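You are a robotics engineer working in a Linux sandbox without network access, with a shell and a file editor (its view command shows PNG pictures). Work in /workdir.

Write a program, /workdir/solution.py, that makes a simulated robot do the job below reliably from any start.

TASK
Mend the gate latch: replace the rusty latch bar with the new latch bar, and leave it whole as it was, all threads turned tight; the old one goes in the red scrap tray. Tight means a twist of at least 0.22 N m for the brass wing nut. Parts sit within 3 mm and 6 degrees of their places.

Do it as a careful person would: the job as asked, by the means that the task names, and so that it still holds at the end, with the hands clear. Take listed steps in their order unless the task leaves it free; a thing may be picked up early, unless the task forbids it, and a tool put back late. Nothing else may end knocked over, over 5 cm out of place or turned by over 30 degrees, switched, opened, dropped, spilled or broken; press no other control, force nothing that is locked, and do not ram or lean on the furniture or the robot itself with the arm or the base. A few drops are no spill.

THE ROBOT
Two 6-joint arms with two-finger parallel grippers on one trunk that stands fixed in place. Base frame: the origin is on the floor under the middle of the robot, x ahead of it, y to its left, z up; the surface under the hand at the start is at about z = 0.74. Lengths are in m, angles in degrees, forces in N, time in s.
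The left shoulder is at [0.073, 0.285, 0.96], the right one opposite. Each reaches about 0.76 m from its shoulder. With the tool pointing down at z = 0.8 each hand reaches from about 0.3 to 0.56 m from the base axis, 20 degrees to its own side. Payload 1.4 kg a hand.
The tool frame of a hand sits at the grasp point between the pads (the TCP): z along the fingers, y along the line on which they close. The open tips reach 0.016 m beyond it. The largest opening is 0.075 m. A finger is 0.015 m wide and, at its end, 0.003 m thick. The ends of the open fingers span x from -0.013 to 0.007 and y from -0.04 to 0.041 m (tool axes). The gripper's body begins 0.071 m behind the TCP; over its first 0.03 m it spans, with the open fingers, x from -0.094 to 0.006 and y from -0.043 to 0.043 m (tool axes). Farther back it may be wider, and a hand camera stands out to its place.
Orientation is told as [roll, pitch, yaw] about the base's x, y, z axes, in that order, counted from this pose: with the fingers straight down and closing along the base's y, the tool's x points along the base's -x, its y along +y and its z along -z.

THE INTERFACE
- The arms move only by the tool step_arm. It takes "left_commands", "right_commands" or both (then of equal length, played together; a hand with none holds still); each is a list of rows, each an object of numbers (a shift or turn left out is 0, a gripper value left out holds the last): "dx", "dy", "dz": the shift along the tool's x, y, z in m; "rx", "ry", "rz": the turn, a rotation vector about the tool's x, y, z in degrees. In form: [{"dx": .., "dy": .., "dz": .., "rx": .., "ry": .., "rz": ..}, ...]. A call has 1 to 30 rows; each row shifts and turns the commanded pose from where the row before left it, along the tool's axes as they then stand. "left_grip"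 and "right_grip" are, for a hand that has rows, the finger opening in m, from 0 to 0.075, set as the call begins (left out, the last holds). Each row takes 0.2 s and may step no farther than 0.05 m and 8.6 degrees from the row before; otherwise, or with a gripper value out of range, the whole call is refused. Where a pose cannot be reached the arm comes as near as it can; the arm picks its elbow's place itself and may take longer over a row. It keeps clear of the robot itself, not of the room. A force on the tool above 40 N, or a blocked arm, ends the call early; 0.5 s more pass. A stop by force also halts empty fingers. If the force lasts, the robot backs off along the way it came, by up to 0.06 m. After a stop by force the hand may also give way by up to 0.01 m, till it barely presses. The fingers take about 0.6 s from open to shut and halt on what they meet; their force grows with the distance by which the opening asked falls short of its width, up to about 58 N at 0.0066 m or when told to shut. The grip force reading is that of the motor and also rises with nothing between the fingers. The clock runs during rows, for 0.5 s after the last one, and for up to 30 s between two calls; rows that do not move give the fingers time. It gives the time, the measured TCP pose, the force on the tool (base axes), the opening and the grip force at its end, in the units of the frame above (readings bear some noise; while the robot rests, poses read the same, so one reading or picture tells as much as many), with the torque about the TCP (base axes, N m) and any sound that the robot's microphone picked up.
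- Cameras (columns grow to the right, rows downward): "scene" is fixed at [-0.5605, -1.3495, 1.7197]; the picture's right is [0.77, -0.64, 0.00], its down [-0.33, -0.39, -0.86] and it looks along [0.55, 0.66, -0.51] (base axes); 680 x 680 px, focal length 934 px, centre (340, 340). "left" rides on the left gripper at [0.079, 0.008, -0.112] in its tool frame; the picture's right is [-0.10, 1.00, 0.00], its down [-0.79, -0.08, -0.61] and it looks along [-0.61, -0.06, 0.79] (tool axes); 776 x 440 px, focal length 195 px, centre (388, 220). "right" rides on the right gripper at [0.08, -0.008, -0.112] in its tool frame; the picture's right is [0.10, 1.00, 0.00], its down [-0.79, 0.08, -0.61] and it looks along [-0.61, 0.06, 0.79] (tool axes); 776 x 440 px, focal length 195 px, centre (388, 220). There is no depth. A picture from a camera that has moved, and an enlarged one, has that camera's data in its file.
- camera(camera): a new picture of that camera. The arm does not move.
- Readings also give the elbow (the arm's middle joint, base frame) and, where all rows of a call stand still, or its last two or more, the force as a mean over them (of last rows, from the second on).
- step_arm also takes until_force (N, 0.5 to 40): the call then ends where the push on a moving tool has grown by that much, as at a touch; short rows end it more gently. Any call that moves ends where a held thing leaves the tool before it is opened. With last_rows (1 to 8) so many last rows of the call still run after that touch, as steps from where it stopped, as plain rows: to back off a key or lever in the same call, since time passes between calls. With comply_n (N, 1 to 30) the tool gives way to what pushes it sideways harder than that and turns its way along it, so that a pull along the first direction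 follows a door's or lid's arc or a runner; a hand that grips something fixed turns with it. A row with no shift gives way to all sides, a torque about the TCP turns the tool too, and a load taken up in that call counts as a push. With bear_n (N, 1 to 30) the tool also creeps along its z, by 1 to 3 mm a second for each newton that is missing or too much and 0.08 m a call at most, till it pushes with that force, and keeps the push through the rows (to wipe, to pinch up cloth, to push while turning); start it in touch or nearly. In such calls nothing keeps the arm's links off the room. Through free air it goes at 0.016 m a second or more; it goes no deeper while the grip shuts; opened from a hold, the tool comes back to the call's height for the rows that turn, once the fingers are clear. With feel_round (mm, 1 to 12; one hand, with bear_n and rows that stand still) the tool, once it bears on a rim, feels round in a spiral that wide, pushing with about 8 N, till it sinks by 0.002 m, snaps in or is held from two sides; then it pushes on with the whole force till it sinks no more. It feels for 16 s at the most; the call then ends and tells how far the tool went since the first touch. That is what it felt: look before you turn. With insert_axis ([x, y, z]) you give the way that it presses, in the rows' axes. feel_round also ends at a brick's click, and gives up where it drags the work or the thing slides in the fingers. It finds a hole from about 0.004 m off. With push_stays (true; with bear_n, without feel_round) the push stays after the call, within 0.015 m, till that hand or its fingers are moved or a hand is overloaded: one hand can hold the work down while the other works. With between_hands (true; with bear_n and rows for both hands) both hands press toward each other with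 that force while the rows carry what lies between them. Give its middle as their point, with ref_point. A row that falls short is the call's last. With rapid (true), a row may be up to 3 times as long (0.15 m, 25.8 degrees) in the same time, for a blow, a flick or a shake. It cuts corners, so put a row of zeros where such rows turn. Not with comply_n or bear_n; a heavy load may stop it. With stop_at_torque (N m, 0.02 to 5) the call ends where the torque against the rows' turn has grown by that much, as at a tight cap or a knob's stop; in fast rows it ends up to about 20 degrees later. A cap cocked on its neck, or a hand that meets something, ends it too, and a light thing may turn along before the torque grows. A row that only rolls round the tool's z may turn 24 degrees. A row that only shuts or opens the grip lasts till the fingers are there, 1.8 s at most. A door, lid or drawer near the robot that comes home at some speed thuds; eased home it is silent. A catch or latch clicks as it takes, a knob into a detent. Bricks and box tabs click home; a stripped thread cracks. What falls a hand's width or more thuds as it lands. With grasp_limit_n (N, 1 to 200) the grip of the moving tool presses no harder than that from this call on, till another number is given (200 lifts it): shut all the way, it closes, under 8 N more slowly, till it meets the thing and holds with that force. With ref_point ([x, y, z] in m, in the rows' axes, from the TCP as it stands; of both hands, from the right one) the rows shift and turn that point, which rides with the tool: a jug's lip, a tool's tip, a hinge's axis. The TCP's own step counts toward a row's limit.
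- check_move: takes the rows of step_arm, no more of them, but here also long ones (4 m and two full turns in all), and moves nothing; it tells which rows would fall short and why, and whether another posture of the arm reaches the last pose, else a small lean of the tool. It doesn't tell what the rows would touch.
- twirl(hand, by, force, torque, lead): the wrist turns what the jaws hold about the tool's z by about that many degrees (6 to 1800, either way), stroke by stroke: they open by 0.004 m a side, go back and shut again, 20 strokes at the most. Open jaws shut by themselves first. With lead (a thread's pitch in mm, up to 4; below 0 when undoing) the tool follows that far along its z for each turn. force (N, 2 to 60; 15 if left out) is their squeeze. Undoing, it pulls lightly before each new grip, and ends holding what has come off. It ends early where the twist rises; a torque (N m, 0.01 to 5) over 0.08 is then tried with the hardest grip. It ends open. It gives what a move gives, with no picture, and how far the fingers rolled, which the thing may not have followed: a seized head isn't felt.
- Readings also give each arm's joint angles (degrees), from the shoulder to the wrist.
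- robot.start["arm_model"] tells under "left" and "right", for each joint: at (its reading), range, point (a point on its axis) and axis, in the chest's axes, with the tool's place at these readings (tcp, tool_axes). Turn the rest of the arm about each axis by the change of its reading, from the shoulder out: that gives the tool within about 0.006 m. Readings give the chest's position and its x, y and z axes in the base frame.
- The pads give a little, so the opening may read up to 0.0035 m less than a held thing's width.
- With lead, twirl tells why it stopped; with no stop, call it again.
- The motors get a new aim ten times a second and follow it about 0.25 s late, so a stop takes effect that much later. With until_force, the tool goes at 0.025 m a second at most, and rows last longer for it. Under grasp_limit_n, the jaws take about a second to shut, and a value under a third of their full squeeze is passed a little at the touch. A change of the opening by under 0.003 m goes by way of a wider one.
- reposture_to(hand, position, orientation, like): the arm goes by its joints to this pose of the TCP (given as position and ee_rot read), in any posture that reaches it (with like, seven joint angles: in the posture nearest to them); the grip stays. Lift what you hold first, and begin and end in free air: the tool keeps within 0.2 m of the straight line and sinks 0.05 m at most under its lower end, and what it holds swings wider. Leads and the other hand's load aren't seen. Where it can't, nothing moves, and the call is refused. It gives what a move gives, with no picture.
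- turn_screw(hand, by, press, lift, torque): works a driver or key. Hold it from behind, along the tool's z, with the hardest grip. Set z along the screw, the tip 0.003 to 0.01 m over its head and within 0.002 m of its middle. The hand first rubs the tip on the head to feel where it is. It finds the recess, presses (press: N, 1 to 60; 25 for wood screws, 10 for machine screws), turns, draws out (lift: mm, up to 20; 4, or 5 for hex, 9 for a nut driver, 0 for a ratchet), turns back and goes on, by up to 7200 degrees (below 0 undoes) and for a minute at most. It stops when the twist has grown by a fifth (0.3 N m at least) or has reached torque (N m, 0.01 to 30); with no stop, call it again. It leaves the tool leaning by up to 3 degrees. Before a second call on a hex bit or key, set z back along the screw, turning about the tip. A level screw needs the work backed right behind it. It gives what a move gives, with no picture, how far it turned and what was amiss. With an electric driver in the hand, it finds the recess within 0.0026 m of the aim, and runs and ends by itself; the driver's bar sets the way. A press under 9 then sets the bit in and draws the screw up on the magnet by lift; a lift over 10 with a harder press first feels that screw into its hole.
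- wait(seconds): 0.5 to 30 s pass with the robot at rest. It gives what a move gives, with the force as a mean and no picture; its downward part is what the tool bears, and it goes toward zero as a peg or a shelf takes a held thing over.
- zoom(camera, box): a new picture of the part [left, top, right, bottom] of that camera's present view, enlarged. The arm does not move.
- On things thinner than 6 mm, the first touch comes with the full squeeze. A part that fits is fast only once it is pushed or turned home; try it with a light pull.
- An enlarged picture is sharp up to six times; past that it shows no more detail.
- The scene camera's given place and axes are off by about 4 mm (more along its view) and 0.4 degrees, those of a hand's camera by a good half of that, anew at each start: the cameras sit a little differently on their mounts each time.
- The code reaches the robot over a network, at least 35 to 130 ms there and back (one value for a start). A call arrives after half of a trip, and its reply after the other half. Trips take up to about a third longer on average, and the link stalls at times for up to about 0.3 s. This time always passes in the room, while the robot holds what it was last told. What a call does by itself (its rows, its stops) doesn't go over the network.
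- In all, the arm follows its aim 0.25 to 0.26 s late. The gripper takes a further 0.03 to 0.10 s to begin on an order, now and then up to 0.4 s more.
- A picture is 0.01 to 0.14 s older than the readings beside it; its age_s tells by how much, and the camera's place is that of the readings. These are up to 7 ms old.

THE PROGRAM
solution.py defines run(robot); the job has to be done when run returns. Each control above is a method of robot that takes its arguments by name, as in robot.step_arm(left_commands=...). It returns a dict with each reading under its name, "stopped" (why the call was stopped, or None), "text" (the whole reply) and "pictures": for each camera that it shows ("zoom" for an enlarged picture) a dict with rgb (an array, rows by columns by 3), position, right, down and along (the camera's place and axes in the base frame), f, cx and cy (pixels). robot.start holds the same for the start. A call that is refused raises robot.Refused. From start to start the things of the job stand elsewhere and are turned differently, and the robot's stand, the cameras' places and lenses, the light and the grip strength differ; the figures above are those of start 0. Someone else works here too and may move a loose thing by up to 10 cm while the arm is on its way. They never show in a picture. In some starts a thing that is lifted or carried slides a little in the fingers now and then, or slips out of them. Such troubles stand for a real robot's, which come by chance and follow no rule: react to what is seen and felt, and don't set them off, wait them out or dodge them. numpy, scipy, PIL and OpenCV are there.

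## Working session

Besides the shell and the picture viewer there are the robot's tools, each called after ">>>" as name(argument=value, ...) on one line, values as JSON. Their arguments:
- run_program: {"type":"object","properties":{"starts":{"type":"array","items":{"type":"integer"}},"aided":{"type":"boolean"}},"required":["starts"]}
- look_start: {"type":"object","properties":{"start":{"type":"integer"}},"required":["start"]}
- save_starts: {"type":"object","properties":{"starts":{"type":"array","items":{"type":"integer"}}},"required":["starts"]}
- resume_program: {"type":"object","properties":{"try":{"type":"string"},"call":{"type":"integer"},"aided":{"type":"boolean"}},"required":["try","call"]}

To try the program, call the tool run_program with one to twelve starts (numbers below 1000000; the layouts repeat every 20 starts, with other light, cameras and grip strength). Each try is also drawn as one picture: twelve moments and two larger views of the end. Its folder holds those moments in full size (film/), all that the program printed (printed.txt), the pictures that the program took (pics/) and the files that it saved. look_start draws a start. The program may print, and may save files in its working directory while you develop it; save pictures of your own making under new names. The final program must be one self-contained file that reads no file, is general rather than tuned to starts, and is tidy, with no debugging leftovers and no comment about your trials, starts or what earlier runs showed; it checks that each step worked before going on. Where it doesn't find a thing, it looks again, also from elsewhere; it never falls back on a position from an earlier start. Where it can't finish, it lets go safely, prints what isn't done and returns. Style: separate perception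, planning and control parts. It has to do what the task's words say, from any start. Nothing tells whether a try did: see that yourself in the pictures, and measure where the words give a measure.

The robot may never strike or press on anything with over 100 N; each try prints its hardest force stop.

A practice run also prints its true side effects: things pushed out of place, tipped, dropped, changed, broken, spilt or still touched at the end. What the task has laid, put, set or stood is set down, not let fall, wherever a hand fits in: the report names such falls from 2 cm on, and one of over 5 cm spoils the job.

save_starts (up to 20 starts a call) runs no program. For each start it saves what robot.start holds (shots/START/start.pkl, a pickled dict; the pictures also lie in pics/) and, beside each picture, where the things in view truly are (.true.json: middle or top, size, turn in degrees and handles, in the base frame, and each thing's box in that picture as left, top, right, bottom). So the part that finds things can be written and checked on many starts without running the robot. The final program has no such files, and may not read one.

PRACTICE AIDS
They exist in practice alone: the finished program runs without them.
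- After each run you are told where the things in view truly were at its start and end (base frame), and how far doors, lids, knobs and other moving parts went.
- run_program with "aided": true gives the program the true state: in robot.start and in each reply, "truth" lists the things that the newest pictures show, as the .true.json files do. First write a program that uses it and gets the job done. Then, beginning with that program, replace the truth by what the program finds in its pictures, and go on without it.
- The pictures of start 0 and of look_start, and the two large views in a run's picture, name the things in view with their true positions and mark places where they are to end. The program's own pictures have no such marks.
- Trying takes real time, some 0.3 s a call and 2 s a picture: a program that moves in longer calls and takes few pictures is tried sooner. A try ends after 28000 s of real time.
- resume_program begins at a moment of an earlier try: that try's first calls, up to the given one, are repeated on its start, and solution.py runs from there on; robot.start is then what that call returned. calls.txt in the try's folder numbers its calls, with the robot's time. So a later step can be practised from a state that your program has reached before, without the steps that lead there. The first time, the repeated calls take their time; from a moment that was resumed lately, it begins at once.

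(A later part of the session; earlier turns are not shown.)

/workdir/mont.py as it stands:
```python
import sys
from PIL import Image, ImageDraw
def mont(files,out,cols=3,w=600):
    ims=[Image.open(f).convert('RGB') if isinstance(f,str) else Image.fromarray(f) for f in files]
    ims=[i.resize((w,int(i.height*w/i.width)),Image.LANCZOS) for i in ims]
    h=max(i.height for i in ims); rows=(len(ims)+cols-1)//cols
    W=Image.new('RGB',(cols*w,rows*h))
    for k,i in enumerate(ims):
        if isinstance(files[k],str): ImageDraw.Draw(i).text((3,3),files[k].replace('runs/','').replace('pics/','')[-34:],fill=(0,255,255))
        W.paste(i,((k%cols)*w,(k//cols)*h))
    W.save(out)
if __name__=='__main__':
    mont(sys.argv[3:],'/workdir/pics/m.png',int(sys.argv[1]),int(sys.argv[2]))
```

```bash
cd /workdir && cat t61.py t62.py && cat src/f_plan.py
```

```text
import sys,json,glob,numpy as np
from solution import *
run=sys.argv[1]; a,b=int(sys.argv[2]),int(sys.argv[3])
times={int(l.split()[0]):l.split()[1] for l in open(f'runs/{run}/calls.txt')}
def mount(s): 
    g=-1 if s=='left' else 1
    R=orthonormal(np.column_stack([(0.1*g,1,0),(-.79,.08*g,-.61),(-.61,.06*g,.79)])); return frame(R,(.08,-.008*g,-.112))
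for f in sorted(glob.glob(f'runs/{run}/pics/*.json'),key=lambda f:int(f.split('/')[-1].split('_')[0])):
    n=f.split('/')[-1][:-5]; k=int(n.split('_')[0])
    if not a<=k<=b: continue
    j=json.load(open(f)); 
    if 'right' not in j: continue
    cam=frame(orthonormal(np.column_stack([j[x] for x in ('right','down','along')])),j['position'])
    T=min((cam@inverse(mount(s)) for s in ('left','right')),key=lambda T:abs(hand_angles(T)[0]))
    T=cam@inverse(mount('right'))
    print(n,times.get(k),(T[:3,3]*1000).round().astype(int),hand_angles(T).round().astype(int))
import sys,glob
run=sys.argv[1]; a,b=int(sys.argv[2]),int(sys.argv[3])
pics=sorted([f.split('/')[-1][:-5] for f in glob.glob(f'runs/{run}/pics/*.json')],key=lambda n:int(n.split('_')[0]))
pics=[p for p in pics if not p.startswith('000')]
it=iter(pics); last=0; out=[]
for l in open(f'runs/{run}/calls.txt'):
    w=l.split()
    p=''
    if w[3] in('zoom','camera'): p=next(it); last=int(p.split('_')[0])
    if a<=last<=b: out.append(f'{w[0]}:{w[1]}'+(f'[{p}]' if p else '')+' '.join(w[4:]))
print(' '.join(out))
# ======================================================================================
# Planning
# ======================================================================================


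class Trouble(Exception):
    """A step did not work."""


def hand_angles(pose):
    """Roll, lean and yaw of a tool pose."""
    entries = np.moveaxis(pose @ FINGERS_DOWN, (-2, -1), (0, 1))
    (xx, _, _), (yx, _, _), (zx, zy, zz) = entries[:3, :3]
    return np.stack([np.arctan2(zy, zz), np.arctan2(-zx, np.hypot(xx, yx)),
                     np.arctan2(yx, xx)], axis=-1) / DEG


def hand_pose(position, angles):
    rotation = Rotation.from_euler("xyz", angles, degrees=True).as_matrix()
    return frame(rotation, position) @ FINGERS_DOWN


def interpolate(poses, stride=0.03, swing=6.5):
    """Evenly spaced tool poses after the first; a level load stays level between them."""
    path = []
    for start, end in zip(poses, poses[1:]):
        way, angles = end[:3, 3] - start[:3, 3], hand_angles(start)
        change = hand_angles(end) - angles
        count = int(max(np.linalg.norm(way) / stride, np.linalg.norm(change) / swing)) + 1
        path += [hand_pose(start[:3, 3] + share * way, angles + share * change)
                 for share in np.arange(1, count + 1) / count]
    return path


def crowding(room):
    """The cost of having less than ample room."""
    return 12 * np.maximum(0.0, 1 - room) ** 2


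def awkwardness(poses):
    """The cost of having the hand turned and tilted."""
    angles = hand_angles(poses)
    cost = np.sum((angles / (25, 28, 130)) ** 2, axis=-1)
    return np.where(poses[..., 2, 2] < -0.3, cost, np.inf)


def cheapest(plans):
    return min(plans, key=lambda plan: plan.cost, default=None)


@dataclass
class Transfer:
    """How one arm takes a part and where it puts it."""

    arm: "Arm"
    grasp: Grasp
    target: np.ndarray
    cost: float


@dataclass
class Turning:
    """How one arm works a nut: by strokes of period degrees, between two yaws over the seat."""

    arm: "Arm"
    lean: float
    low: float
    high: float
    period: float
    cost: float


class Planner:
    """Chooses arms, grasps and ways that keep clear of the room and of the robot itself."""

    RESTS = {"left": hand_pose((0.26, 0.32, 0.95), (0, 0, 0)),
             "right": hand_pose((0.24, -0.52, 0.95), (0, 0, -45))}
    LOOKOUTS = [hand_pose((0.28, y, 0.955), (0, 0, yaw))
                for y, yaw in ((-0.15, 0), (-0.35, 25), (0.0, -25))]
    GUARDED_SHELF = (-1, -0.432, 0.793), (0.1336, 0.432, 0.854)
    GUARD = 31 * MM
    HOVER = 32 * MM
    LEAST_ROOM = -0.15
    ROUND_THE_WINGS = 46 * MM

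    def __init__(self, scene, arms):
        self.scene, self.arms = scene, arms
        self.active, self.mishaps = arms["right"], []

    def room(self, arm, poses, opening, part=None, in_hand=None):
        """For each tool pose, the room that is left: 1 is ample and 0 is a touch.

        The fingers may touch part; with in_hand it is carried and has to keep clear as well."""
        poses, scene, kinematics = np.array(poses), self.scene, arm.kinematics
        joints, reached = arm.solve(poses)
        readings = joints - scene.calibration.offset(arm.side)
        low, high = kinematics.limits
        centres, radii = kinematics.balls(joints, opening)
        read_centres, _ = kinematics.balls(readings, opening)
        unguarded = box_distance(read_centres, *self.GUARDED_SHELF) - radii - self.GUARD
        upper_arm = np.linspace(*np.moveaxis(kinematics.chain(joints)[1][:, 1:3], 1, 0), 12, axis=1)
        shares = [np.where(reached, 1.0, -1.0),
                  np.minimum(readings - low, high - readings) / (8 * DEG),
                  (165 - np.abs(hand_angles(poses)[:, 2])) / 5,
                  np.maximum(unguarded / 0.008, unguarded / 0.02),
                  (np.linalg.norm(upper_arm - centres[:, :1], axis=2) - 0.07) / 0.02]
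        centres = apply(scene.calibration.stand(arm.side), centres)
        fine = on_both_fingers(poses, FINGER_SKIN, opening)
        fine = np.concatenate([fine, centres[:, :1] - (0, 0, 0.035)], axis=1)
        shares.append((fine[..., 2] - TABLE + 3 * MM) / (3 * MM))
        if in_hand is not None:
            load = apply(poses @ in_hand, part.kind.solid.extremes)
            fine, centres = (np.concatenate([points, load], axis=1) for points in (fine, centres))
            radii = np.r_[radii, np.zeros(load.shape[1])]
        shares.append((box_distance(centres, SHELF.low, SHELF.high) - radii) / 0.012)
        shares += self._room_round(arm, centres, radii) + self._headroom(poses, part)
        for solid, pose in scene.bodies(part):
            local = apply(inverse(pose), fine)
            gaps = box_distance(local, solid.low, solid.high)
            near = gaps < 3 * MM
            if near.any():
                gaps[near] = solid.distance(local[near])
                shares.append((gaps + MM) / (3 * MM))
        room = np.min([share.reshape(len(poses), -1).min(axis=1) for share in shares], axis=0)
        return np.clip(room, -2, 1)

    def _headroom(self, poses, part):
        """The room that the palm and the camera have over what stands up from the board."""
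        lowest = apply(poses, [*PALM.corners[0], CAMERA + (0.02, 0, 0.03)])[..., 2].min()
        tops = np.concatenate([apply(pose, solid.extremes)
                               for solid, pose in self.scene.bodies(part)])
        tops = tops[(tops[:, 2] > lowest - 8 * MM) & (tops[:, 0] > SHELF.high[0])]
        if not len(tops):
            return []
        tops = (tops - poses[:, None, :3, 3]) @ poses[:, :3, :3]
        return [(PALM.distance(tops) + 2 * MM) / 0.01,
                (np.linalg.norm(tops - CAMERA, axis=2) - 0.028) / 0.01]

    def _room_round(self, arm, centres, radii):
        """The room that balls have to the resting arm, the leaflet and the wall behind it."""
        other, = (each for each in self.arms.values() if each is not arm)
        rest, _ = other.kinematics.solve(self.RESTS[other.side][None])
        joints = other.kinematics.chain(rest[0])[1]
        spine = np.r_[np.linspace(joints[:3], joints[1:4], 6).reshape(-1, 3),
                      other.kinematics.balls(rest, 0.0)[0][0]]
        gaps = np.linalg.norm(centres[..., None, :] - spine, axis=-1).min(axis=-1)
        shares = [(gaps - radii - 0.055) / 0.025]
        leaflet = self.scene.leaflet.pose
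        if leaflet is not None:
            face = leaflet @ shift(y=-55 * MM) @ turn(x=-13.6)
            gaps = box_distance(apply(inverse(face), centres), (-0.21, 0, -1), (0.21, 1, 0.306))
            wall = leaflet[0, 3] + 0.075
            shares += [(gaps - radii) / 0.022, (wall - centres[..., 0] - radii) / 0.01]
        return shares

    def drawbacks(self, arm, poses, **sight):
        """The cost of tool poses that give a poor view, or near which things have gone wrong."""
        poses, mishaps = np.array(poses), 0.0
        for side, pose in self.mishaps:
            gaps = difference(pose, poses) / spread(30, 80, 10, 25)
            mishaps += (side == arm.side) * np.exp(-np.sum(gaps ** 2, axis=1))
        return self._shading(arm, poses, **sight) + mishaps ** 2

    def _shading(self, arm, poses, part=None, point=None, width=0.04):
        """The cost of having the shelf or a bar's knob near the camera's line of sight.

        The camera looks at the fingertips and at part, or else at point and so wide round it."""
        shares = np.linspace(0.1, 0.85, 16)[:, None]
        ends = apply(poses, [(0, 0, FINGERTIP)]) if point is None else point
        eyes = apply(poses, [arm.given_mount[:3, 3]])
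        line = eyes + shares * (ends - eyes)
        clear = [box_distance(line, SHELF.low, SHELF.high) / width]
        clear += [(np.linalg.norm(line - apply(bar.pose, KNOB), axis=-1) - 13 * MM) / 0.02
                  for bar in (self.scene.rusty_bar, self.scene.new_bar)
                  if bar is not part and bar.pose is not None and point is None]
        return 0.7 * crowding(np.min(clear / shares.T, axis=(0, 2)).clip(0))

    def _dislike(self, arm):
        return 0.5 * (arm is not self.active)

    def route(self, arm, start, goal, opening, part=None, in_hand=None):
        """Waypoints up, across and down, as low and as straight as there is room, and that room.

        A load that lies partly under something is first drawn out from there."""
        def lifted(pose, level):
            lowest = apply(pose, [(0, 0, FINGERTIP)])[:, 2]
            if in_hand is not None:
                lowest = np.r_[lowest, apply(pose @ in_hand, part.kind.solid.extremes)[:, 2]]
            return raised(pose, max(0.0, level - lowest.min()))

        def room_along(way):
            poses = np.array(interpolate(way, 0.012, 6))
            poses = np.r_[poses, raised(poses, -8 * MM)]
            return self.room(arm, poses, opening, part, in_hand).min()

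        def worth_of(sidestep):
            aside = shift(*sidestep) @ start
            poses = interpolate([start, aside, raised(aside, 0.08)], 0.008)
            return self.room(arm, poses, opening, part, in_hand).min() - 4 * np.hypot(*sidestep)

        way_out = []
        if in_hand is not None and ((start @ in_hand)[2, 3] < TABLE + 0.025 or part.toppled):
            start = lifted(start, TABLE + 0.012)
            if worth_of((0, 0)) < 0.8:
                sidesteps = itertools.product(np.arange(6) * 0.02, np.arange(-3, 3) * 0.02)
                way_out = [start, shift(*max(sidesteps, key=worth_of)) @ start]
                start = way_out[-1]
        detours = [None] + sorted(itertools.product((-0.06, -0.03, 0, 0.03, 0.06),
                                                    (-0.12, 0, 0.12), (0.5, 0.15, 0.85)),
                                  key=lambda detour: np.hypot(*detour[:2]))
        ends = [lifted(pose, TABLE + 0.1) for pose in (start, goal)]
        enough = min(0.95, self.room(arm, ends, opening, part, in_hand).min() - 0.15)
        best = None, -np.inf
        for detour, level in itertools.product(detours, TABLE + np.array([0.078, 0.1, 0.14])):
            way = [lifted(start, level), lifted(goal, level)]
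            if detour:
                angles = hand_angles(np.array(way))
                way.insert(1, hand_pose((way[0] + way[1])[:3, 3] / 2 + (*detour[:2], 0),
                                        angles[0] + detour[2] * (angles[1] - angles[0])))
            best = max(best, (way_out + way, room_along(way)), key=lambda entry: entry[1])
            if best[1] >= enough:
                break
        return best

    def vantage(self, point, arms=None, yaw=0.0, height=0.9):
        """An arm, and a pose from which it overlooks a point; without room, it stays."""
        choices = []
        changes = np.array(list(itertools.product(np.arange(-8, 5) * 0.025, np.arange(-3, 4) * 0.05,
                                                  (0, -12, -24), {0.0, -yaw})))
        for arm in arms or self.arms.values():
            poses = [hand_pose((point[0] + x, point[1] + y, height), (0, lean, yaw + twist))
                     for x, y, lean, twist in changes]
            off_aim = changes - np.outer(changes[:, 2], (0.003, 0, 0, 0))
            costs = (np.sum((off_aim / (0.08, 0.12, 30, 60)) ** 2, axis=1) + self._dislike(arm)
                     + self.drawbacks(arm, poses, point=point, width=0.08))
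            room = self.room(arm, poses, 0.075)
            costs = np.where(room > 0, costs + 3 * crowding(room), np.inf)
            choices.append((costs.min(), arm, poses[costs.argmin()]))
        cost, arm, pose = min(choices, key=lambda choice: choice[0])
        return arm, pose if cost < np.inf else arm.aim

    def turning(self, nut):
        """The best way to work a nut on its stud."""
        seat, plans = self.scene.seat(nut), []
        yaws = np.arange(-160, 161, 4) - yaw_of(seat)
        for arm, lean in itertools.product(self.arms.values(), LEANS):
            poses = np.array([seat @ nut_grasp(yaw, lean).pose for yaw in yaws])
            room = np.minimum(*(self.room(arm, raised(poses, height), self.ROUND_THE_WINGS, nut)
                                for height in (0.0, 13 * MM)))
            drawbacks = self.drawbacks(arm, poses)
            for period, extra in ((180, 0.0), (90, 2.5)):
                count = period // 4 + 3
                for first in range(len(yaws) - count):
                    window = slice(first, first + count)
                    middle = yaws[window].mean() + yaw_of(seat)
                    cost = (crowding(room[window].min()) + self._dislike(arm) + extra
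                            + drawbacks[window].max() + (lean / 20) ** 2 + (middle / 150) ** 2)
                    if room[window].min() > self.LEAST_ROOM:
                        plans.append(Turning(arm, lean, *yaws[window][[0, -1]], period, cost))
        return cheapest(plans)

    def cramped(self, nut):
        """Whether a nut is too near the robot's own shelf to be turned well."""
        if self.scene.seat(nut)[0, 3] > SHELF.high[0] + 0.06:
            return False
        plan = self.turning(nut)
        return not plan or plan.cost > 6

    def transfer(self, part, targets, arms=None, grasps=None):
        """The best way to bring a part to one of some targets, each given with a cost."""
        grasps = grasps or (part.kind.sidelong if part.toppled else part.kind.grasps)
        plans = [plan for arm in arms or self.arms.values()
                 for plan in self._transfers(arm, part, targets, grasps)]
        plans = sorted(plans, key=lambda plan: plan.cost)[:8]
        for count, plan in enumerate(plans, 1):
            tool = plan.grasp.pose
            _, room = self.route(plan.arm, part.pose @ tool, plan.target @ tool, plan.grasp.width,
                                 part, inverse(tool))
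            plan.cost += 0.5 * crowding(room)
            if room > 0.6:
                return cheapest(plans[:count])
        return cheapest(plans)

    def _transfers(self, arm, part, targets, grasps):
        """Ways for one arm that have room at both ends; the most promising are tried first."""
        if not targets:
            return []
        tools = np.array([grasp.pose for grasp in grasps])
        goals, extras = (np.array(column) for column in zip(*targets))
        taking = self._dislike(arm) + np.array([grasp.dislike for grasp in grasps])
        if arm.held is not part:
            taking += awkwardness(part.pose @ tools) * (4 if part.toppled else 1)
            taking += self._handling(arm, part, part.pose @ tools, grasps, beside=None)
        passing = apply(goals, part.kind.solid.extremes)
        passing[..., 2] = SHELF.low[2]
        extras = extras + crowding(box_distance(passing, SHELF.low, SHELF.high).min(axis=1) / 0.012)
        least = taking + extras[:, None] + awkwardness(goals[:, None] @ tools)
        order, plans = np.argsort(least, axis=None)[:min(1500, np.isfinite(least).sum())], []
        for first in range(0, len(order), 100):
            where, how = np.unravel_index(order[first:first + 100], least.shape)
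            if plans and cheapest(plans).cost <= least[where[0], how[0]]:
                break
            chosen = [grasps[index] for index in how]
            costs = self._handling(arm, part, goals[where] @ tools[how], chosen, beside=part)
            plans += [Transfer(arm, grasp, goal, cost) for grasp, goal, cost
                      in zip(chosen, goals[where], costs + least[where, how]) if cost < np.inf]
        return plans

    def _handling(self, arm, part, poses, grasps, beside):
        """The cost of gripping a part at some tool poses, and of coming or going with open hand.

        The open fingers have to keep clear of everything but beside."""
        shut, opened = np.transpose([(grasp.width, grasp.opening) for grasp in grasps])
        room = np.min([self.room(arm, poses, shut, part)]
                      + [self.room(arm, raised(poses, height), opened, beside)
                         for height in np.linspace(0, self.HOVER, 4)], axis=0)
        cost = crowding(room) + self.drawbacks(arm, poses, part=part)
        return np.where(room > self.LEAST_ROOM, cost, np.inf)

    def spots(self, part):
        """Where a part may be laid aside: on the board's wood or, a bar, on the table beside it."""
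        if part.kind is STRAP:
            spots = [(146, 0, 0), (146, 0, 180),
                     *itertools.product((-110, -40), (-48, 48), (-90, 90))]
        elif part.kind in (NUT, ROSETTE):
            yaws = range(0, 360, 30 if part.kind is NUT else 45)
            spots = itertools.product((-140, -75, -10), (-48, 48), yaws)
        else:
            x, y = self.scene.tray.pose[0, 3], self.scene.board.pose[1, 3]
            spots = itertools.product((-0.04, 0.01), (0.22, 0.28, 0.34), range(0, 360, 30))
            return [planar(x + ahead, y - aside, TABLE, yaw) @ shift(-0.1)
                    for ahead, aside, yaw in spots]
        return [self.scene.board.pose @ planar(x * MM, y * MM, WOOD, yaw) for x, y, yaw in spots]

    def lies_aside(self, part):
        gap = min(apart(spot, part.pose) for spot in self.spots(part))
        return gap < 0.012 and tilt_of(part.pose) < 20

    def free_spots(self, part):
        """The spots where nothing else lies: best near the part's seat, not by the rosette's."""
        scene, outline, spots = self.scene, part.kind.solid.extremes, []
        taken = np.concatenate([other.outline for other in scene.parts if other is not part])
        taken = taken[taken[:, 2] < TABLE + WOOD + 6 * MM]
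        for spot in self.spots(part):
            gap = np.linalg.norm(apply(spot, outline)[:, None] - taken, axis=2).min(initial=1)
            if gap > 0.02 and scene.clearance(part, raised(spot, 6 * MM)) > 3 * MM:
                by_rosette = apart(spot, scene.seat(scene.rosette)) < 0.06
                spots.append((spot, 2 * apart(spot, scene.seat(part)) + by_rosette))
        return spots

    def tray_spots(self, bar):
        """Poses for a bar lengthwise on the tray's floor; on its side, if it has toppled."""
        middle, rests = bar.kind.solid.middle, bar.kind.rests
        rests = [rest @ shift(z=-middle[2]) for rest in rests[1:]] if bar.toppled else rests[:1]
        places = itertools.product((0.0, -0.009, 0.009), (0.0, -0.015, 0.015), (0, 180), rests)
        return [(self.scene.tray.pose @ planar(x, y, TRAY_FLOOR, yaw) @ rest @ shift(-middle[0]),
                 30 * np.hypot(x, y)) for x, y, yaw, rest in places]

    def rolled_spots(self, part, rolls):
        """The free spots, with the part rolled toward its side by some angles, each at a cost."""
        points = part.kind.solid.points / MM
        rests = [(resting(roll, 0, -apply(turn(x=roll), points)[:, 2].min()), extra)
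                 for roll, extra in rolls.items()]
        return [(spot @ rest, cost + extra)
                for spot, cost in self.free_spots(part) for rest, extra in rests]

    def righting_spots(self, part):
        """Poses for a part that has toppled: upright, or so nearly that it tips upright."""
        return self.rolled_spots(part, {0: 0.0, 18: 0.4, -18: 0.4, 32: 1.1, -32: 1.1})

    def relay_spots(self, part, onward):
        """Some free spots that a part can be brought to, from which onward() finds a transfer."""
        actual, spots, targets = part.pose, self.rolled_spots(part, {90 * part.toppled: 0.0}), []
        if self.transfer(part, spots):
            for part.pose, cost in spots[::1 + 4 * (len(spots) > 24)]:
                if plan := onward():
                    targets.append((part.pose, cost + plan.cost))
        part.pose = actual
        return targets
```

```bash
cd /workdir && cat src/d_scene.py src/e_scene.py
```

```text
class Calibration:
    """A Kalman filter for the board's place and for the errors of both arms' readings.

    Each arm has joint offsets, joint play, a passing error that fades as the arm moves away
    from where it last saw the board, and errors of its own place and of its camera's mount."""

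    SIDES = ("left", "right")
    PRIORS = {"offset": np.array([0.8, 0.9, 0.9, 3.0, 2.5, 3.0]) * DEG,
              "play": np.array([0.06, 0.03, 0.03, 0.03, 0.08, 0.08]) * DEG,
              "passing": np.array([0.08, 0.15, 0.2, 0.2, 0.12, 0.12]) * DEG,
              "stand": spread(25, 10, 0.8, 0.01),
              "mount": spread(1.8, 1.8, 0.15, 0.15)}
    FADE = 25 * DEG

    def __init__(self):
        self.at, deviations = {}, [np.array([0.5, 0.5, 3.0])]
        for count, (side, name) in enumerate(itertools.product(self.SIDES, self.PRIORS)):
            self.at[side, name] = slice(3 + 6 * count, 9 + 6 * count)
            deviations.append(self.PRIORS[name])
        self.covariance = np.diag(np.concatenate(deviations) ** 2)
        self.state = np.zeros(len(self.covariance))
        self.last_joints = {side: np.zeros(6) for side in self.SIDES}
        for side in self.SIDES:
            self.state[self.at[side, "play"]] = np.array([0.15, 0, 0, 0, 0.05, 0.05]) * DEG

    @property
    def board(self):
        return planar(self.state[0], self.state[1], TABLE, self.state[2] / DEG)

    @property
    def board_is_rough(self):
        return self.covariance[0, 0] > 0.04 ** 2

    def reset_board(self, pose):
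        self.state[:3] = pose[0, 3], pose[1, 3], yaw_of(pose) * DEG
        self.covariance[:3], self.covariance[:, :3] = 0.0, 0.0
        self.covariance[:3, :3] = np.diag([0.05, 0.05, 0.3]) ** 2

    def _fade(self, side, joints):
        return np.exp(-np.linalg.norm(joints - self.last_joints[side]) / self.FADE)

    def joint_error(self, side, joints, play):
        """True minus read joint angles; play tells which way each joint last moved."""
        offset, slack, passing = (self.state[self.at[side, name]]
                                  for name in ("offset", "play", "passing"))
        return offset - slack * play + self._fade(side, joints) * passing

    def offset(self, side):
        return self.state[self.at[side, "offset"]]

    def stand(self, side):
        """The shift and turn of the arm as a whole."""
        return SHOULDERS @ from_vector(self.state[self.at[side, "stand"]]) @ inverse(SHOULDERS)

    def anchor(self, arm):
        """Take in that the hand's position, unlike its turn, is read right to some millimetres."""
        def predict():
            return self.stand(arm.side) @ arm.kinematics.chain(joints + self.offset(arm.side))[0]

        ahead = SHOULDERS @ shift(0.29, arm.kinematics.points[0, 1]) @ FINGERS_DOWN
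        joints, _ = arm.kinematics.solve(ahead)
        self.update(predict, Fit(ahead, information=np.diag(spread(2.5, 2, 90, 90) ** -2)), np.inf)

    def mount(self, arm):
        return displaced(arm.given_mount, self.state[self.at[arm.side, "mount"]])

    def camera(self, arm):
        return arm.pose @ self.mount(arm)

    def advance(self, arm):
        """Carry the passing error over to the arm's present posture."""
        where, fade = self.at[arm.side, "passing"], 0.9 * self._fade(arm.side, arm.joints)
        self.state[where] *= fade
        self.covariance[where] *= fade
        self.covariance[:, where] *= fade
        self.covariance[where, where] += (1 - fade ** 2) * np.diag(self.PRIORS["passing"] ** 2)
        self.covariance[:3, :3] += np.diag([0.05 * MM, 0.05 * MM, 0.02 * DEG]) ** 2
        self.last_joints[arm.side] = arm.joints

    def _slopes(self, predict):
        back, columns = inverse(predict()), []
        for index in range(len(self.state)):
            self.state[index] += 1e-5
            columns.append(to_vector(back @ predict()) / 1e-5)
            self.state[index] -= 1e-5
        return np.transpose(columns)

    def uncertainty(self, predict):
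        slopes = self._slopes(predict)
        return np.sqrt(np.diag(slopes @ self.covariance @ slopes.T))

    def update(self, predict, fit, gate):
        """Take in a measurement of the pose that predict() gives, unless it is too far off."""
        noise = np.linalg.inv(fit.information + np.eye(6))
        noise += np.diag(spread(0.03, 0.05, 0.03, 0.02) ** 2)
        before = self.state.copy()
        for _ in range(2):
            slopes = self._slopes(predict)
            surprise = to_vector(inverse(predict()) @ fit.pose) + slopes @ (self.state - before)
            weight = np.linalg.inv(slopes @ self.covariance @ slopes.T + noise)
            gain = self.covariance @ slopes.T @ weight
            self.state = before + gain @ surprise
        if surprise @ weight @ surprise > gate ** 2:
            self.state = before
            return False
        self.covariance -= gain @ slopes @ self.covariance
        self.covariance = (self.covariance + self.covariance.T) / 2
        return True
class Scene:
    """Where everything is, in the base frame, as the hand cameras have last seen it."""

    ROUND_THE_FINGERS = [208, 50, 568, 254]
    LIKELY = 0.7
    SURE = 0.83

    def __init__(self, robot):
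        self.robot, self.calibration = robot, Calibration()
        self.white = {side: View(robot.start["pictures"][side]).white for side in Calibration.SIDES}
        pivot = np.array(STUDS["pivot"]) * MM
        self.board = Thing("latch board", BOARD)
        self.tray = Thing("scrap tray", TRAY)
        self.leaflet = Thing("leaflet", LEAFLET)
        self.rusty_bar = Thing("rusty bar", RUSTY_BAR, shift(*pivot, 37 * MM))
        self.new_bar = Thing("new bar", NEW_BAR, shift(*pivot, 37 * MM))
        self.rosette = Thing("rosette", ROSETTE, shift(*pivot, 45 * MM))
        self.strap = Thing("strap", STRAP, shift(55 * MM, 0, 46 * MM))
        self.nuts = [Thing(f"{name} wing nut", NUT,
                           shift(x * MM, y * MM, (53 if name == "pivot" else 54) * MM))
                     for name, (x, y) in STUDS.items()]
        self.parts = [self.rusty_bar, self.new_bar, self.rosette, self.strap] + self.nuts
        self._leaflet_views, self._leaflet_places = [], []

    def bodies(self, but=None, base=np.eye(4)):
        """Solid and pose of the board, the tray, the parts and the robot's shelf."""
        return [(TRAY_WALLS if thing is self.tray else thing.kind.solid, base @ thing.pose)
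                for thing in [self.board, self.tray] + self.parts
                if thing is not but and thing.pose is not None] + [(SHELF, base)]

    def clearance(self, part, pose):
        """How far a part at a pose would be from the nearest other body."""
        points = apply(pose, part.kind.solid.points[::3])
        return min(solid.distance(apply(inverse(where), points)).min()
                   for solid, where in self.bodies(part))

    def ground(self, points):
        """The height of the table, the tray's floor, the board or its plate under points."""
        heights = np.full(len(points), TABLE)
        for thing, height in ((self.tray, TRAY_FLOOR), (self.board, WOOD)):
            if thing.pose is not None:
                local = apply(inverse(thing.pose), points) * (1, 1, 0)
                heights[np.all(np.abs(local) < thing.kind.solid.high, axis=1)] = TABLE + height
        return heights + PLATE * (BOARD.solid.distance(local + (0, 0, WOOD + PLATE / 2)) < 0)

    def seat(self, part):
        return self.board.pose @ part.seat

    def from_seat(self, part):
        return inverse(self.seat(part)) @ part.pose

    def on_stud(self, part):
        """Whether a part's holes are round their studs."""
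        studs = np.array(part.kind.holes) * MM
        holes = apply(self.from_seat(part), studs)
        gaps = np.linalg.norm((holes[:, None] - studs)[..., :2], axis=2).min(axis=1)
        return (gaps.max() < 3 * MM and tilt_of(part.pose) < 20
                and holes[:, 2].max() + part.seat[2, 3] < STUD_TOP - 0.4 * MM)

    def seated(self, part):
        """Whether a part is down in its place, and turned as it should be."""
        seen = self.from_seat(part)
        askew = 0.0 if part.kind is NUT else wrap(yaw_of(seen), part.kind.symmetry)
        return (self.on_stud(part) and abs(askew) < 4 and tilt_of(seen) < 4
                and apart(seen, np.eye(4), [part.kind.solid.middle]) < 2.2 * MM)

    def nuts_on(self, part):
        """The nuts that are on the studs which go through a part."""
        nuts = self.nuts[1:] if part is self.strap else self.nuts[:1]
        return [nut for nut in nuts if self.on_stud(nut)]

    def in_tray(self, part):
        corners = apply(inverse(self.tray.pose), part.outline)
        return bool(np.all(np.abs(corners) < TRAY.solid.high + (2 * MM, 2 * MM, 22 * MM)))

    def picture(self, arm, wide=False):
        """A new view that knows its true place and what the hand hides in it."""
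        if wide:
            reply = self.robot.camera(camera=arm.side)
        else:
            reply = self.robot.zoom(camera=arm.side, box=self.ROUND_THE_FINGERS)
        view = View(reply["pictures"][arm.side if wide else "zoom"], self.white[arm.side])
        view.pose = self.calibration.camera(arm)
        tool = inverse(self.calibration.mount(arm))
        view.blinds = [(finger, tool @ shift(y=side * arm.opening / 2), 0.8 * MM)
                       for side, finger in FINGERS.items()] + [(PALM, tool, 0.0)]
        return view

    def calibrate_mount(self, arm):
        """Learn from the fingers in the picture how the camera sits on the hand."""
        view = self.picture(arm)
        view.blinds = view.blinds[-1:]
        for side, finger in FINGERS.items():
            def predict():
                return inverse(self.calibration.mount(arm)) @ shift(y=side * arm.opening / 2)

            fit = fit_solid(view, finger, predict(), spread(2.5, 2.5, 0.2, 0.2), 5 * MM, tries=8)
            if fit.support > 0.6:
                self.calibration.update(predict, fit, gate=6)

    def glimpse_board(self, view):
        """Take the likeliest rough place of the board in a wide view. Tells if there is one."""
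        below = shift(view.pose[0, 3] + 0.12, view.pose[1, 3], TABLE)
        poses = search(view, BOARD, self.places(self.board, below, 0.45), 1)
        if poses and self.board.pose is None:
            self.board.pose = poses[0]
            for part in self.parts:
                part.pose = None if part is self.new_bar else self.seat(part)
        if poses:
            self._relocate_board(poses[0])
        return bool(poses)

    def align(self, arm, view):
        """Correct the arm by the board in its view. False if the board is missing from it."""
        calibration = self.calibration

        def predict():
            return inverse(calibration.camera(arm)) @ calibration.board

        calibration.advance(arm)
        sigma, fit = calibration.uncertainty(predict), Fit(predict())
        if sigma[:3].max() < 5 * MM:
            fit = self._fit_board(view, fit.pose, 3 * sigma, 4 * MM, 6)
            if fit.count < (50 if fit.support >= self.LIKELY else 120):
                return True
        if fit.support < self.LIKELY:
            fit = self._seek_board(view)
        if fit.support < self.LIKELY or fit.count < 50:
            return False
        if calibration.board_is_rough or not calibration.update(predict, fit, gate=7):
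            self._relocate_board(view.pose @ fit.pose)
            if not calibration.update(predict, fit, gate=10):
                return False
        self._sight_shelf(arm, view)
        self._follow_board([self.tray, self.leaflet] + self.parts)
        view.pose = calibration.camera(arm)
        return True

    def _fit_board(self, view, guess, sigma, reach, tries):
        covers = self.bodies(self.board, guess @ inverse(self.board.pose))
        return fit_solid(view, BOARD.solid, guess, sigma, reach, covers, tries, 0.87)

    def _seek_board(self, view):
        """The best fit of the board in a view whose own place is known only roughly."""
        best = Fit(None)
        for pose in search(view, BOARD, self.places(self.board, self.board.pose, 0.15), 3):
            fit = Fit(inverse(view.pose) @ pose)
            for scale in (1.0, 0.6, 0.3):
                fit = self._fit_board(view, fit.pose, scale * spread(8, 12, 4, 2), 8 * MM, 15)
                best = max(best, fit, key=lambda each: each.support)
            if best.support > self.SURE:
                break
        return best

    def _sight_shelf(self, arm, view):
        """Tie an arm to the base frame by the edge of the shelf, if its camera looks over that."""
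        def predict():
            return inverse(self.calibration.camera(arm))

        sigma = self.calibration.uncertainty(predict)
        if view.pose[0, 3] < SHELF.high[0] and sigma[5] > 0.2 * DEG:
            fit = fit_solid(view, SHELF, predict(), spread(10, 0.1, 0.01, 3), 12 * MM, tries=8)
            if fit.support > 0.9 and fit.count > 25:
                fit.information /= 100
                self.calibration.update(predict, fit, gate=5)

    def _relocate_board(self, pose):
        """The board has been found elsewhere, with all that lies on it."""
        self.calibration.reset_board(pose)
        self._follow_board([part for part in self.parts if part.pose is not None
                            and self.ground(part.middle[None])[0] >= TABLE + WOOD])

    def _follow_board(self, things):
        """Take the board's newest estimate, and let some things keep their places beside it."""
        change = self.calibration.board @ inverse(self.board.pose)
        for thing in things:
            if thing.pose is not None:
                thing.pose = change @ thing.pose
        self.board.pose = self.calibration.board

    def places(self, thing, near, radius):
        """The places round a pose where the middle of a thing's underside might be."""
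        kind = thing.kind
        ticks = np.arange(-radius, radius, kind.coarseness * MM)
        places = np.dstack(np.meshgrid(ticks, ticks, TABLE)).reshape(-1, 3)
        places = places[np.linalg.norm(places[:, :2], axis=1) <= radius] + (*near[:2, 3], 0)
        if thing in self.parts:
            places[:, 2] = self.ground(places)
            upper = places[places[:, 2] >= TABLE + WOOD] + (0, 0, 20 * MM)
            places = np.r_[places, upper, apply(self.seat(thing), [kind.solid.middle * (1, 1, 0)])]
        return places[(places[:, 0] > 0.05) & (places[:, 0] < 0.75)]

    def _judge(self, view, thing, guess, sigma, reach, tries, least_seen):
        """A fit in the base frame, made anew from where it ends for as long as that is far off.

        It has no support if little of the thing is seen or it could not lie like that."""
        kind, to_camera = thing.kind, inverse(view.pose)
        others, guess = self.bodies(thing, to_camera), to_camera @ guess
        fit = fit_solid(view, kind.solid, guess, sigma, reach, others, tries)
        for _ in range(3):
            if fit.support < 0.5 or np.all(np.abs(to_vector(inverse(guess) @ fit.pose)) < sigma):
                break
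            guess = fit.pose if thing in self.parts else to_camera @ on_table(view.pose @ fit.pose)
            again = fit_solid(view, kind.solid, guess, sigma, reach, others, tries)
            if again.support * again.count < 0.97 * fit.support * fit.count:
                break
            fit = again
        whole = len(kind.solid.visible_edges(inverse(fit.pose)[:3, 3]))
        fit.paint = paint_share(view, kind, fit.pose, others)
        fit.pose = view.pose @ fit.pose
        if fit.count < least_seen * whole or not self._fits_in(thing, fit.pose):
            fit.support = 0.0
        return fit

    def _fits_in(self, thing, pose):
        if thing not in self.parts:
            return tilt_of(pose) < 7 and abs(pose[2, 3] - TABLE) < 0.02
        middle = apply(pose, thing.kind.solid.middle)
        twins = [other for other in self.parts if other.kind is thing.kind and other is not thing]
        return (apply(pose, thing.kind.solid.extremes)[:, 2].min() > TABLE - 12 * MM
                and self.clearance(thing, pose) > -6 * MM
                and all(np.linalg.norm(twin.middle - middle) > 13 * MM for twin in twins))

    def measure(self, view, thing, sigma=spread(3, 1.5, 1.5, 4), guesses=None, least=LIKELY):
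        """Measure a thing about where it is thought to be. Tells whether it is there."""
        if thing.toppled and not guesses:
            guesses = [thing.pose @ turn(z=spin) for spin in (0, -WING_DOWN, WING_DOWN)]
            seen = self.measure(view, thing, spread(3, 3, 4, 4), guesses, least - 0.1)
            self._keep_on_ground(view, thing)
            return seen
        fit = max((self._judge(view, thing, guess, sigma, 3.5 * MM, 8, 0.25)
                   for guess in guesses or [thing.pose]), key=lambda each: each.support)
        if fit.support >= least:
            thing.pose = fit.pose
        return fit.support >= least

    def measure_held(self, view, arm):
        """Measure the part in a hand; it may have slid, or swung about the line of the grip."""
        part, pinch = arm.held, arm.pose @ shift(z=FINGERTIP - 4 * MM)
        guesses = [pinch @ turn(y=angle) @ inverse(pinch) @ arm.pose @ arm.in_hand
                   for angle in sorted(range(-36, 37, 3), key=abs)]
        return (self.measure(view, part, spread(1.5, 1.5, 2, 2), guesses[:1])
                or self.measure(view, part, spread(3, 3, 2, 3), guesses))

    def seek(self, view, thing, near, radius, least=LIKELY):
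        """Search a view for a thing within radius of a pose. Returns how well it was seen."""
        kind, step = thing.kind, thing.kind.coarseness
        sigma = spread(step + 1, 5, 7, 7) if thing in self.parts else spread(step, 4, 0.7, 3)
        known = [(kind.solid, inverse(view.pose) @ twin.pose) for twin in self.parts
                 if twin.kind is kind and twin is not thing]
        fits = [self._judge(view, thing, pose, sigma, 1.5 * step * MM, 6, kind.least_seen)
                for pose in search(view, kind, self.places(thing, near, radius), 8, known)]
        fits = [fit for fit in fits if fit.support >= least and fit.paint > 0.2]
        if not fits:
            return 0.0
        best = max(fits, key=lambda fit: fit.support + 0.2 * fit.paint)
        if thing.pose is not None and tilt_of(best.pose) < 45:
            change = yaw_of(best.pose) - yaw_of(thing.pose)
            best.pose = best.pose @ turn(z=wrap(change, kind.symmetry) - change)
        before, thing.pose = thing.pose, best.pose
        if thing.toppled:
            self._keep_on_ground(view, thing)
        elif thing in self.parts:
            self._keep_above_seat(view, thing)
        elif thing is self.tray:
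            self._slide_tray(view, before)
        return best.support

    def sight_leaflet(self, view):
        """The hand hides much of the leaflet: take the place that suits all views so far best.

        Returns how many of the views bear that place out."""
        board, leaflet = self.board.pose, self.leaflet
        self._leaflet_views.append((view, inverse(board) @ view.pose))
        if self.seek(view, leaflet, shift(0.2) @ board, 0.2, 0.6):
            self._leaflet_places.append(inverse(board) @ on_table(leaflet.pose))
        if not self._leaflet_places:
            return 0
        supports = np.array([[fit_solid(each, LEAFLET.solid, inverse(camera) @ place,
                                        spread(8, 3, 0.5, 2), 12 * MM, tries=6).support
                              for each, camera in self._leaflet_views]
                             for place in self._leaflet_places])
        totals = supports.sum(axis=1)
        best = np.flatnonzero(totals > totals.max() - 0.1)[-1]
        leaflet.pose = board @ self._leaflet_places[best]
        return np.sum(supports[best] > 0.8)

    def _slide_tray(self, view, before):
        """Edges tell the tray's ends poorly: slide it lengthwise till it covers what is red.

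        Where its ends are hidden, it stays as near as may be to where it was seen before."""
        to_camera, pose = inverse(view.pose), on_table(self.tray.pose)
        covers = self.bodies(self.tray, to_camera) + [(SHELF, to_camera @ shift(8 * MM))]
        rim = np.dstack(np.meshgrid(np.arange(-250, 251), np.arange(-40, 41, 5), 29)) * MM
        points = apply(to_camera @ pose, rim.reshape(-1, 3))
        red, lit = (view.paint_map(paint)[view.cells(points)] for paint in (RED, WELL_LIT))
        votes = (red - (1 - red) * lit) * view.shows(points, covers)
        cover = np.convolve(votes.reshape(rim.shape[:2]).mean(axis=0), np.ones(301), "valid")
        slides = np.arange(-100, 101)[cover > cover.max() - 1] * MM
        wanted = slides.mean() if before is None else (inverse(pose) @ before)[0, 3]
        self.tray.pose = pose @ shift(np.clip(wanted, slides.min(), slides.max()))

    def _keep_above_seat(self, view, part):
        """A picture tells depth least well: a part that seems sunk into its seat is nearer."""
        sunk, sight = -self.from_seat(part)[2, 3], (view.pose - part.pose)[:3, 3]
        if sunk > 0 and apart(part.pose, self.seat(part)) < 0.01:
            part.pose = shift(*sight * sunk / sight[2]) @ part.pose

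    def _keep_on_ground(self, view, part):
        """A toppled part touches the ground. It is taken as level, whichever wing is down."""
        part.pose = part.pose @ turn(z=-np.arctan(part.pose[2, 0] / part.pose[2, 1]) / DEG)
        sunk = self.ground(part.middle[None])[0] - part.outline[:, 2].min()
        sight = view.pose[:3, 3] - part.middle
        if abs(sunk) < 0.02:
            part.pose = shift(*sight * sunk / sight[2]) @ part.pose
```

```bash
cd /workdir && python3 t61.py 022_start136 400 760 | awk '{printf "%s %s %s %s %s %s %s %s %s | ", $1,$3,$4,$5,$6,$7,$8,$9,$10} END{print ""}' | sed 's/_zoom//g; s/  */ /g' | fold -w 220
```

```text
403 [ 291 -276 818] [ 2 -4 11] | 405 [215 -2 844] [ 4 16 -10] | 408 [213 -2 811] [ 4 16 -10] | 413 [214 -2 839] [ 4 16 -11] | 415 [ 194 -125 798] [ 3 14 32] | 420 [ 195 -126 819] [ 2 12 33] | 422 [283 84 910] [ 6 0 -4] |
 427 [ 241 -120 845] [-2 1 -9] | 429 [ 241 -120 813] [-2 0 -9] | 433 [ 240 -117 847] [-1 1 -9] | 435 [284 115 817] [ 0 1 66] | 436_left [284 115 817] [ 0 1 66] | 439 [282 112 784] [ 0 1 66] | 444 [283 111 805] [ 0 1 66] 
| 446 [290 114 902] [-1 0 -9] | 451 [ 297 -457 800] [-3 -2 64] | 453 [ 296 -459 771] [-4 -2 64] | 457 [ 297 -460 784] [-3 -2 63] | 459 [239 -97 848] [ 6 -1 -3] | 461 [240 -97 841] [ 6 -1 -3] | 468 [ 240 -100 833] [ 5 -1 
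-4] | 470 [240 -99 828] [ 5 -1 -4] | 472 [239 -99 820] [ 5 -1 -4] | 474 [ 240 -100 812] [ 5 -1 -4] | 480 [ 241 -100 845] [ 5 -1 -4] | 484 [ 203 -146 826] [-4 17 28] | 486 [ 203 -148 795] [-4 18 28] | 491 [ 202 -145 801] 
[-4 18 28] | 493 [219 -22 833] [ -5 16 -17] | 495 [220 -23 832] [ -4 22 -17] | 498 [220 -23 824] [ -3 24 -15] | 500 [219 -23 821] [ -2 20 -16] | 502 [218 -24 817] [ -2 20 -15] | 504 [219 -22 811] [ -3 19 -16] | 510 [220 
-23 840] [ -3 19 -16] | 512 [216 -24 840] [ -6 5 -17] | 517 [244 -23 905] [-2 0 -9] | 520 [217 -23 840] [-4 4 28] | 522 [215 -24 807] [-2 2 28] | 527 [217 -25 806] [-1 1 29] | 532 [218 -24 839] [-1 1 29] | 535 [ 291 -275
 819] [ 3 -4 11] | 537 [ 291 -274 787] [ 2 -4 11] | 543 [ 294 -276 797] [ 2 -4 12] | 545 [ 263 -180 833] [ 3 -3 12] | 547 [ 262 -181 824] [ 3 -3 12] | 551 [ 263 -182 817] [ 4 -3 12] | 553 [ 263 -181 813] [ 4 -3 12] | 555
 [ 263 -181 806] [ 4 -3 12] | 560 [ 264 -183 838] [ 3 -3 12] | 562 [ 247 -114 872] [ 5 -2 -4] | 564 [235 0 875] [ 6 0 -4] | 566 [ 267 -184 870] [ 4 -2 -5] | 569 [277 -40 825] [ 6 5 -19] | 571 [275 -40 792] [ 6 5 -19] | 5
76 [275 -39 805] [ 6 5 -19] | 579 [206 0 836] [ 2 3 40] | 581 [205 1 830] [ 2 3 41] | 585 [206 1 823] [ 2 3 41] | 591 [206 1 826] [ 4 4 40] | 596 [207 0 826] [ 4 5 38] | 601 [206 0 825] [ 4 5 38] | 606 [206 0 825] [ 4 5 
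38] | 612 [206 0 825] [ 4 5 38] | 618 [207 0 825] [ 4 5 38] | 623 [206 1 824] [ 4 5 38] | 628 [205 -1 825] [ 4 5 38] | 634 [206 1 824] [ 4 5 38] | 639 [207 0 824] [ 4 5 38] | 644 [206 0 823] [ 4 5 38] | 650 [206 1 823] [
 4 5 38] | 655 [206 0 821] [ 4 5 38] | 660 [206 0 821] [ 4 5 38] | 665 [206 0 822] [ 4 5 38] | 670 [206 1 821] [ 4 5 38] | 675 [206 0 821] [ 4 5 38] | 681 [207 -1 821] [ 4 5 38] | 687 [207 1 820] [ 4 5 38] | 695 [206 0 8
20] [ 4 5 38] | 704 [206 0 819] [ 4 5 38] | 714 [206 0 820] [ 4 5 38] | 723 [206 0 819] [ 4 5 38] | 733 [206 0 819] [ 4 5 38] | 744 [213 -3 854] [ 5 8 -16] | 749 [238 -2 910] [ 6 0 -4] | 752 [ 289 -101 821] [ 2 3 41] | 7
54 [ 290 -102 788] [ 3 2 41] | 757 [ 291 -101 801] [ 3 1 41] | 759 [ 222 -188 833] [-3 2 87] | 
```

```bash
cd /workdir && P=runs/022_start136/pics; python3 mont.py 2 776 $P/510_zoom.png $P/512_zoom.png $P/520_zoom.png $P/532_zoom.png $P/744_zoom.png $P/749_zoom.png
```

```text
(no output)
```

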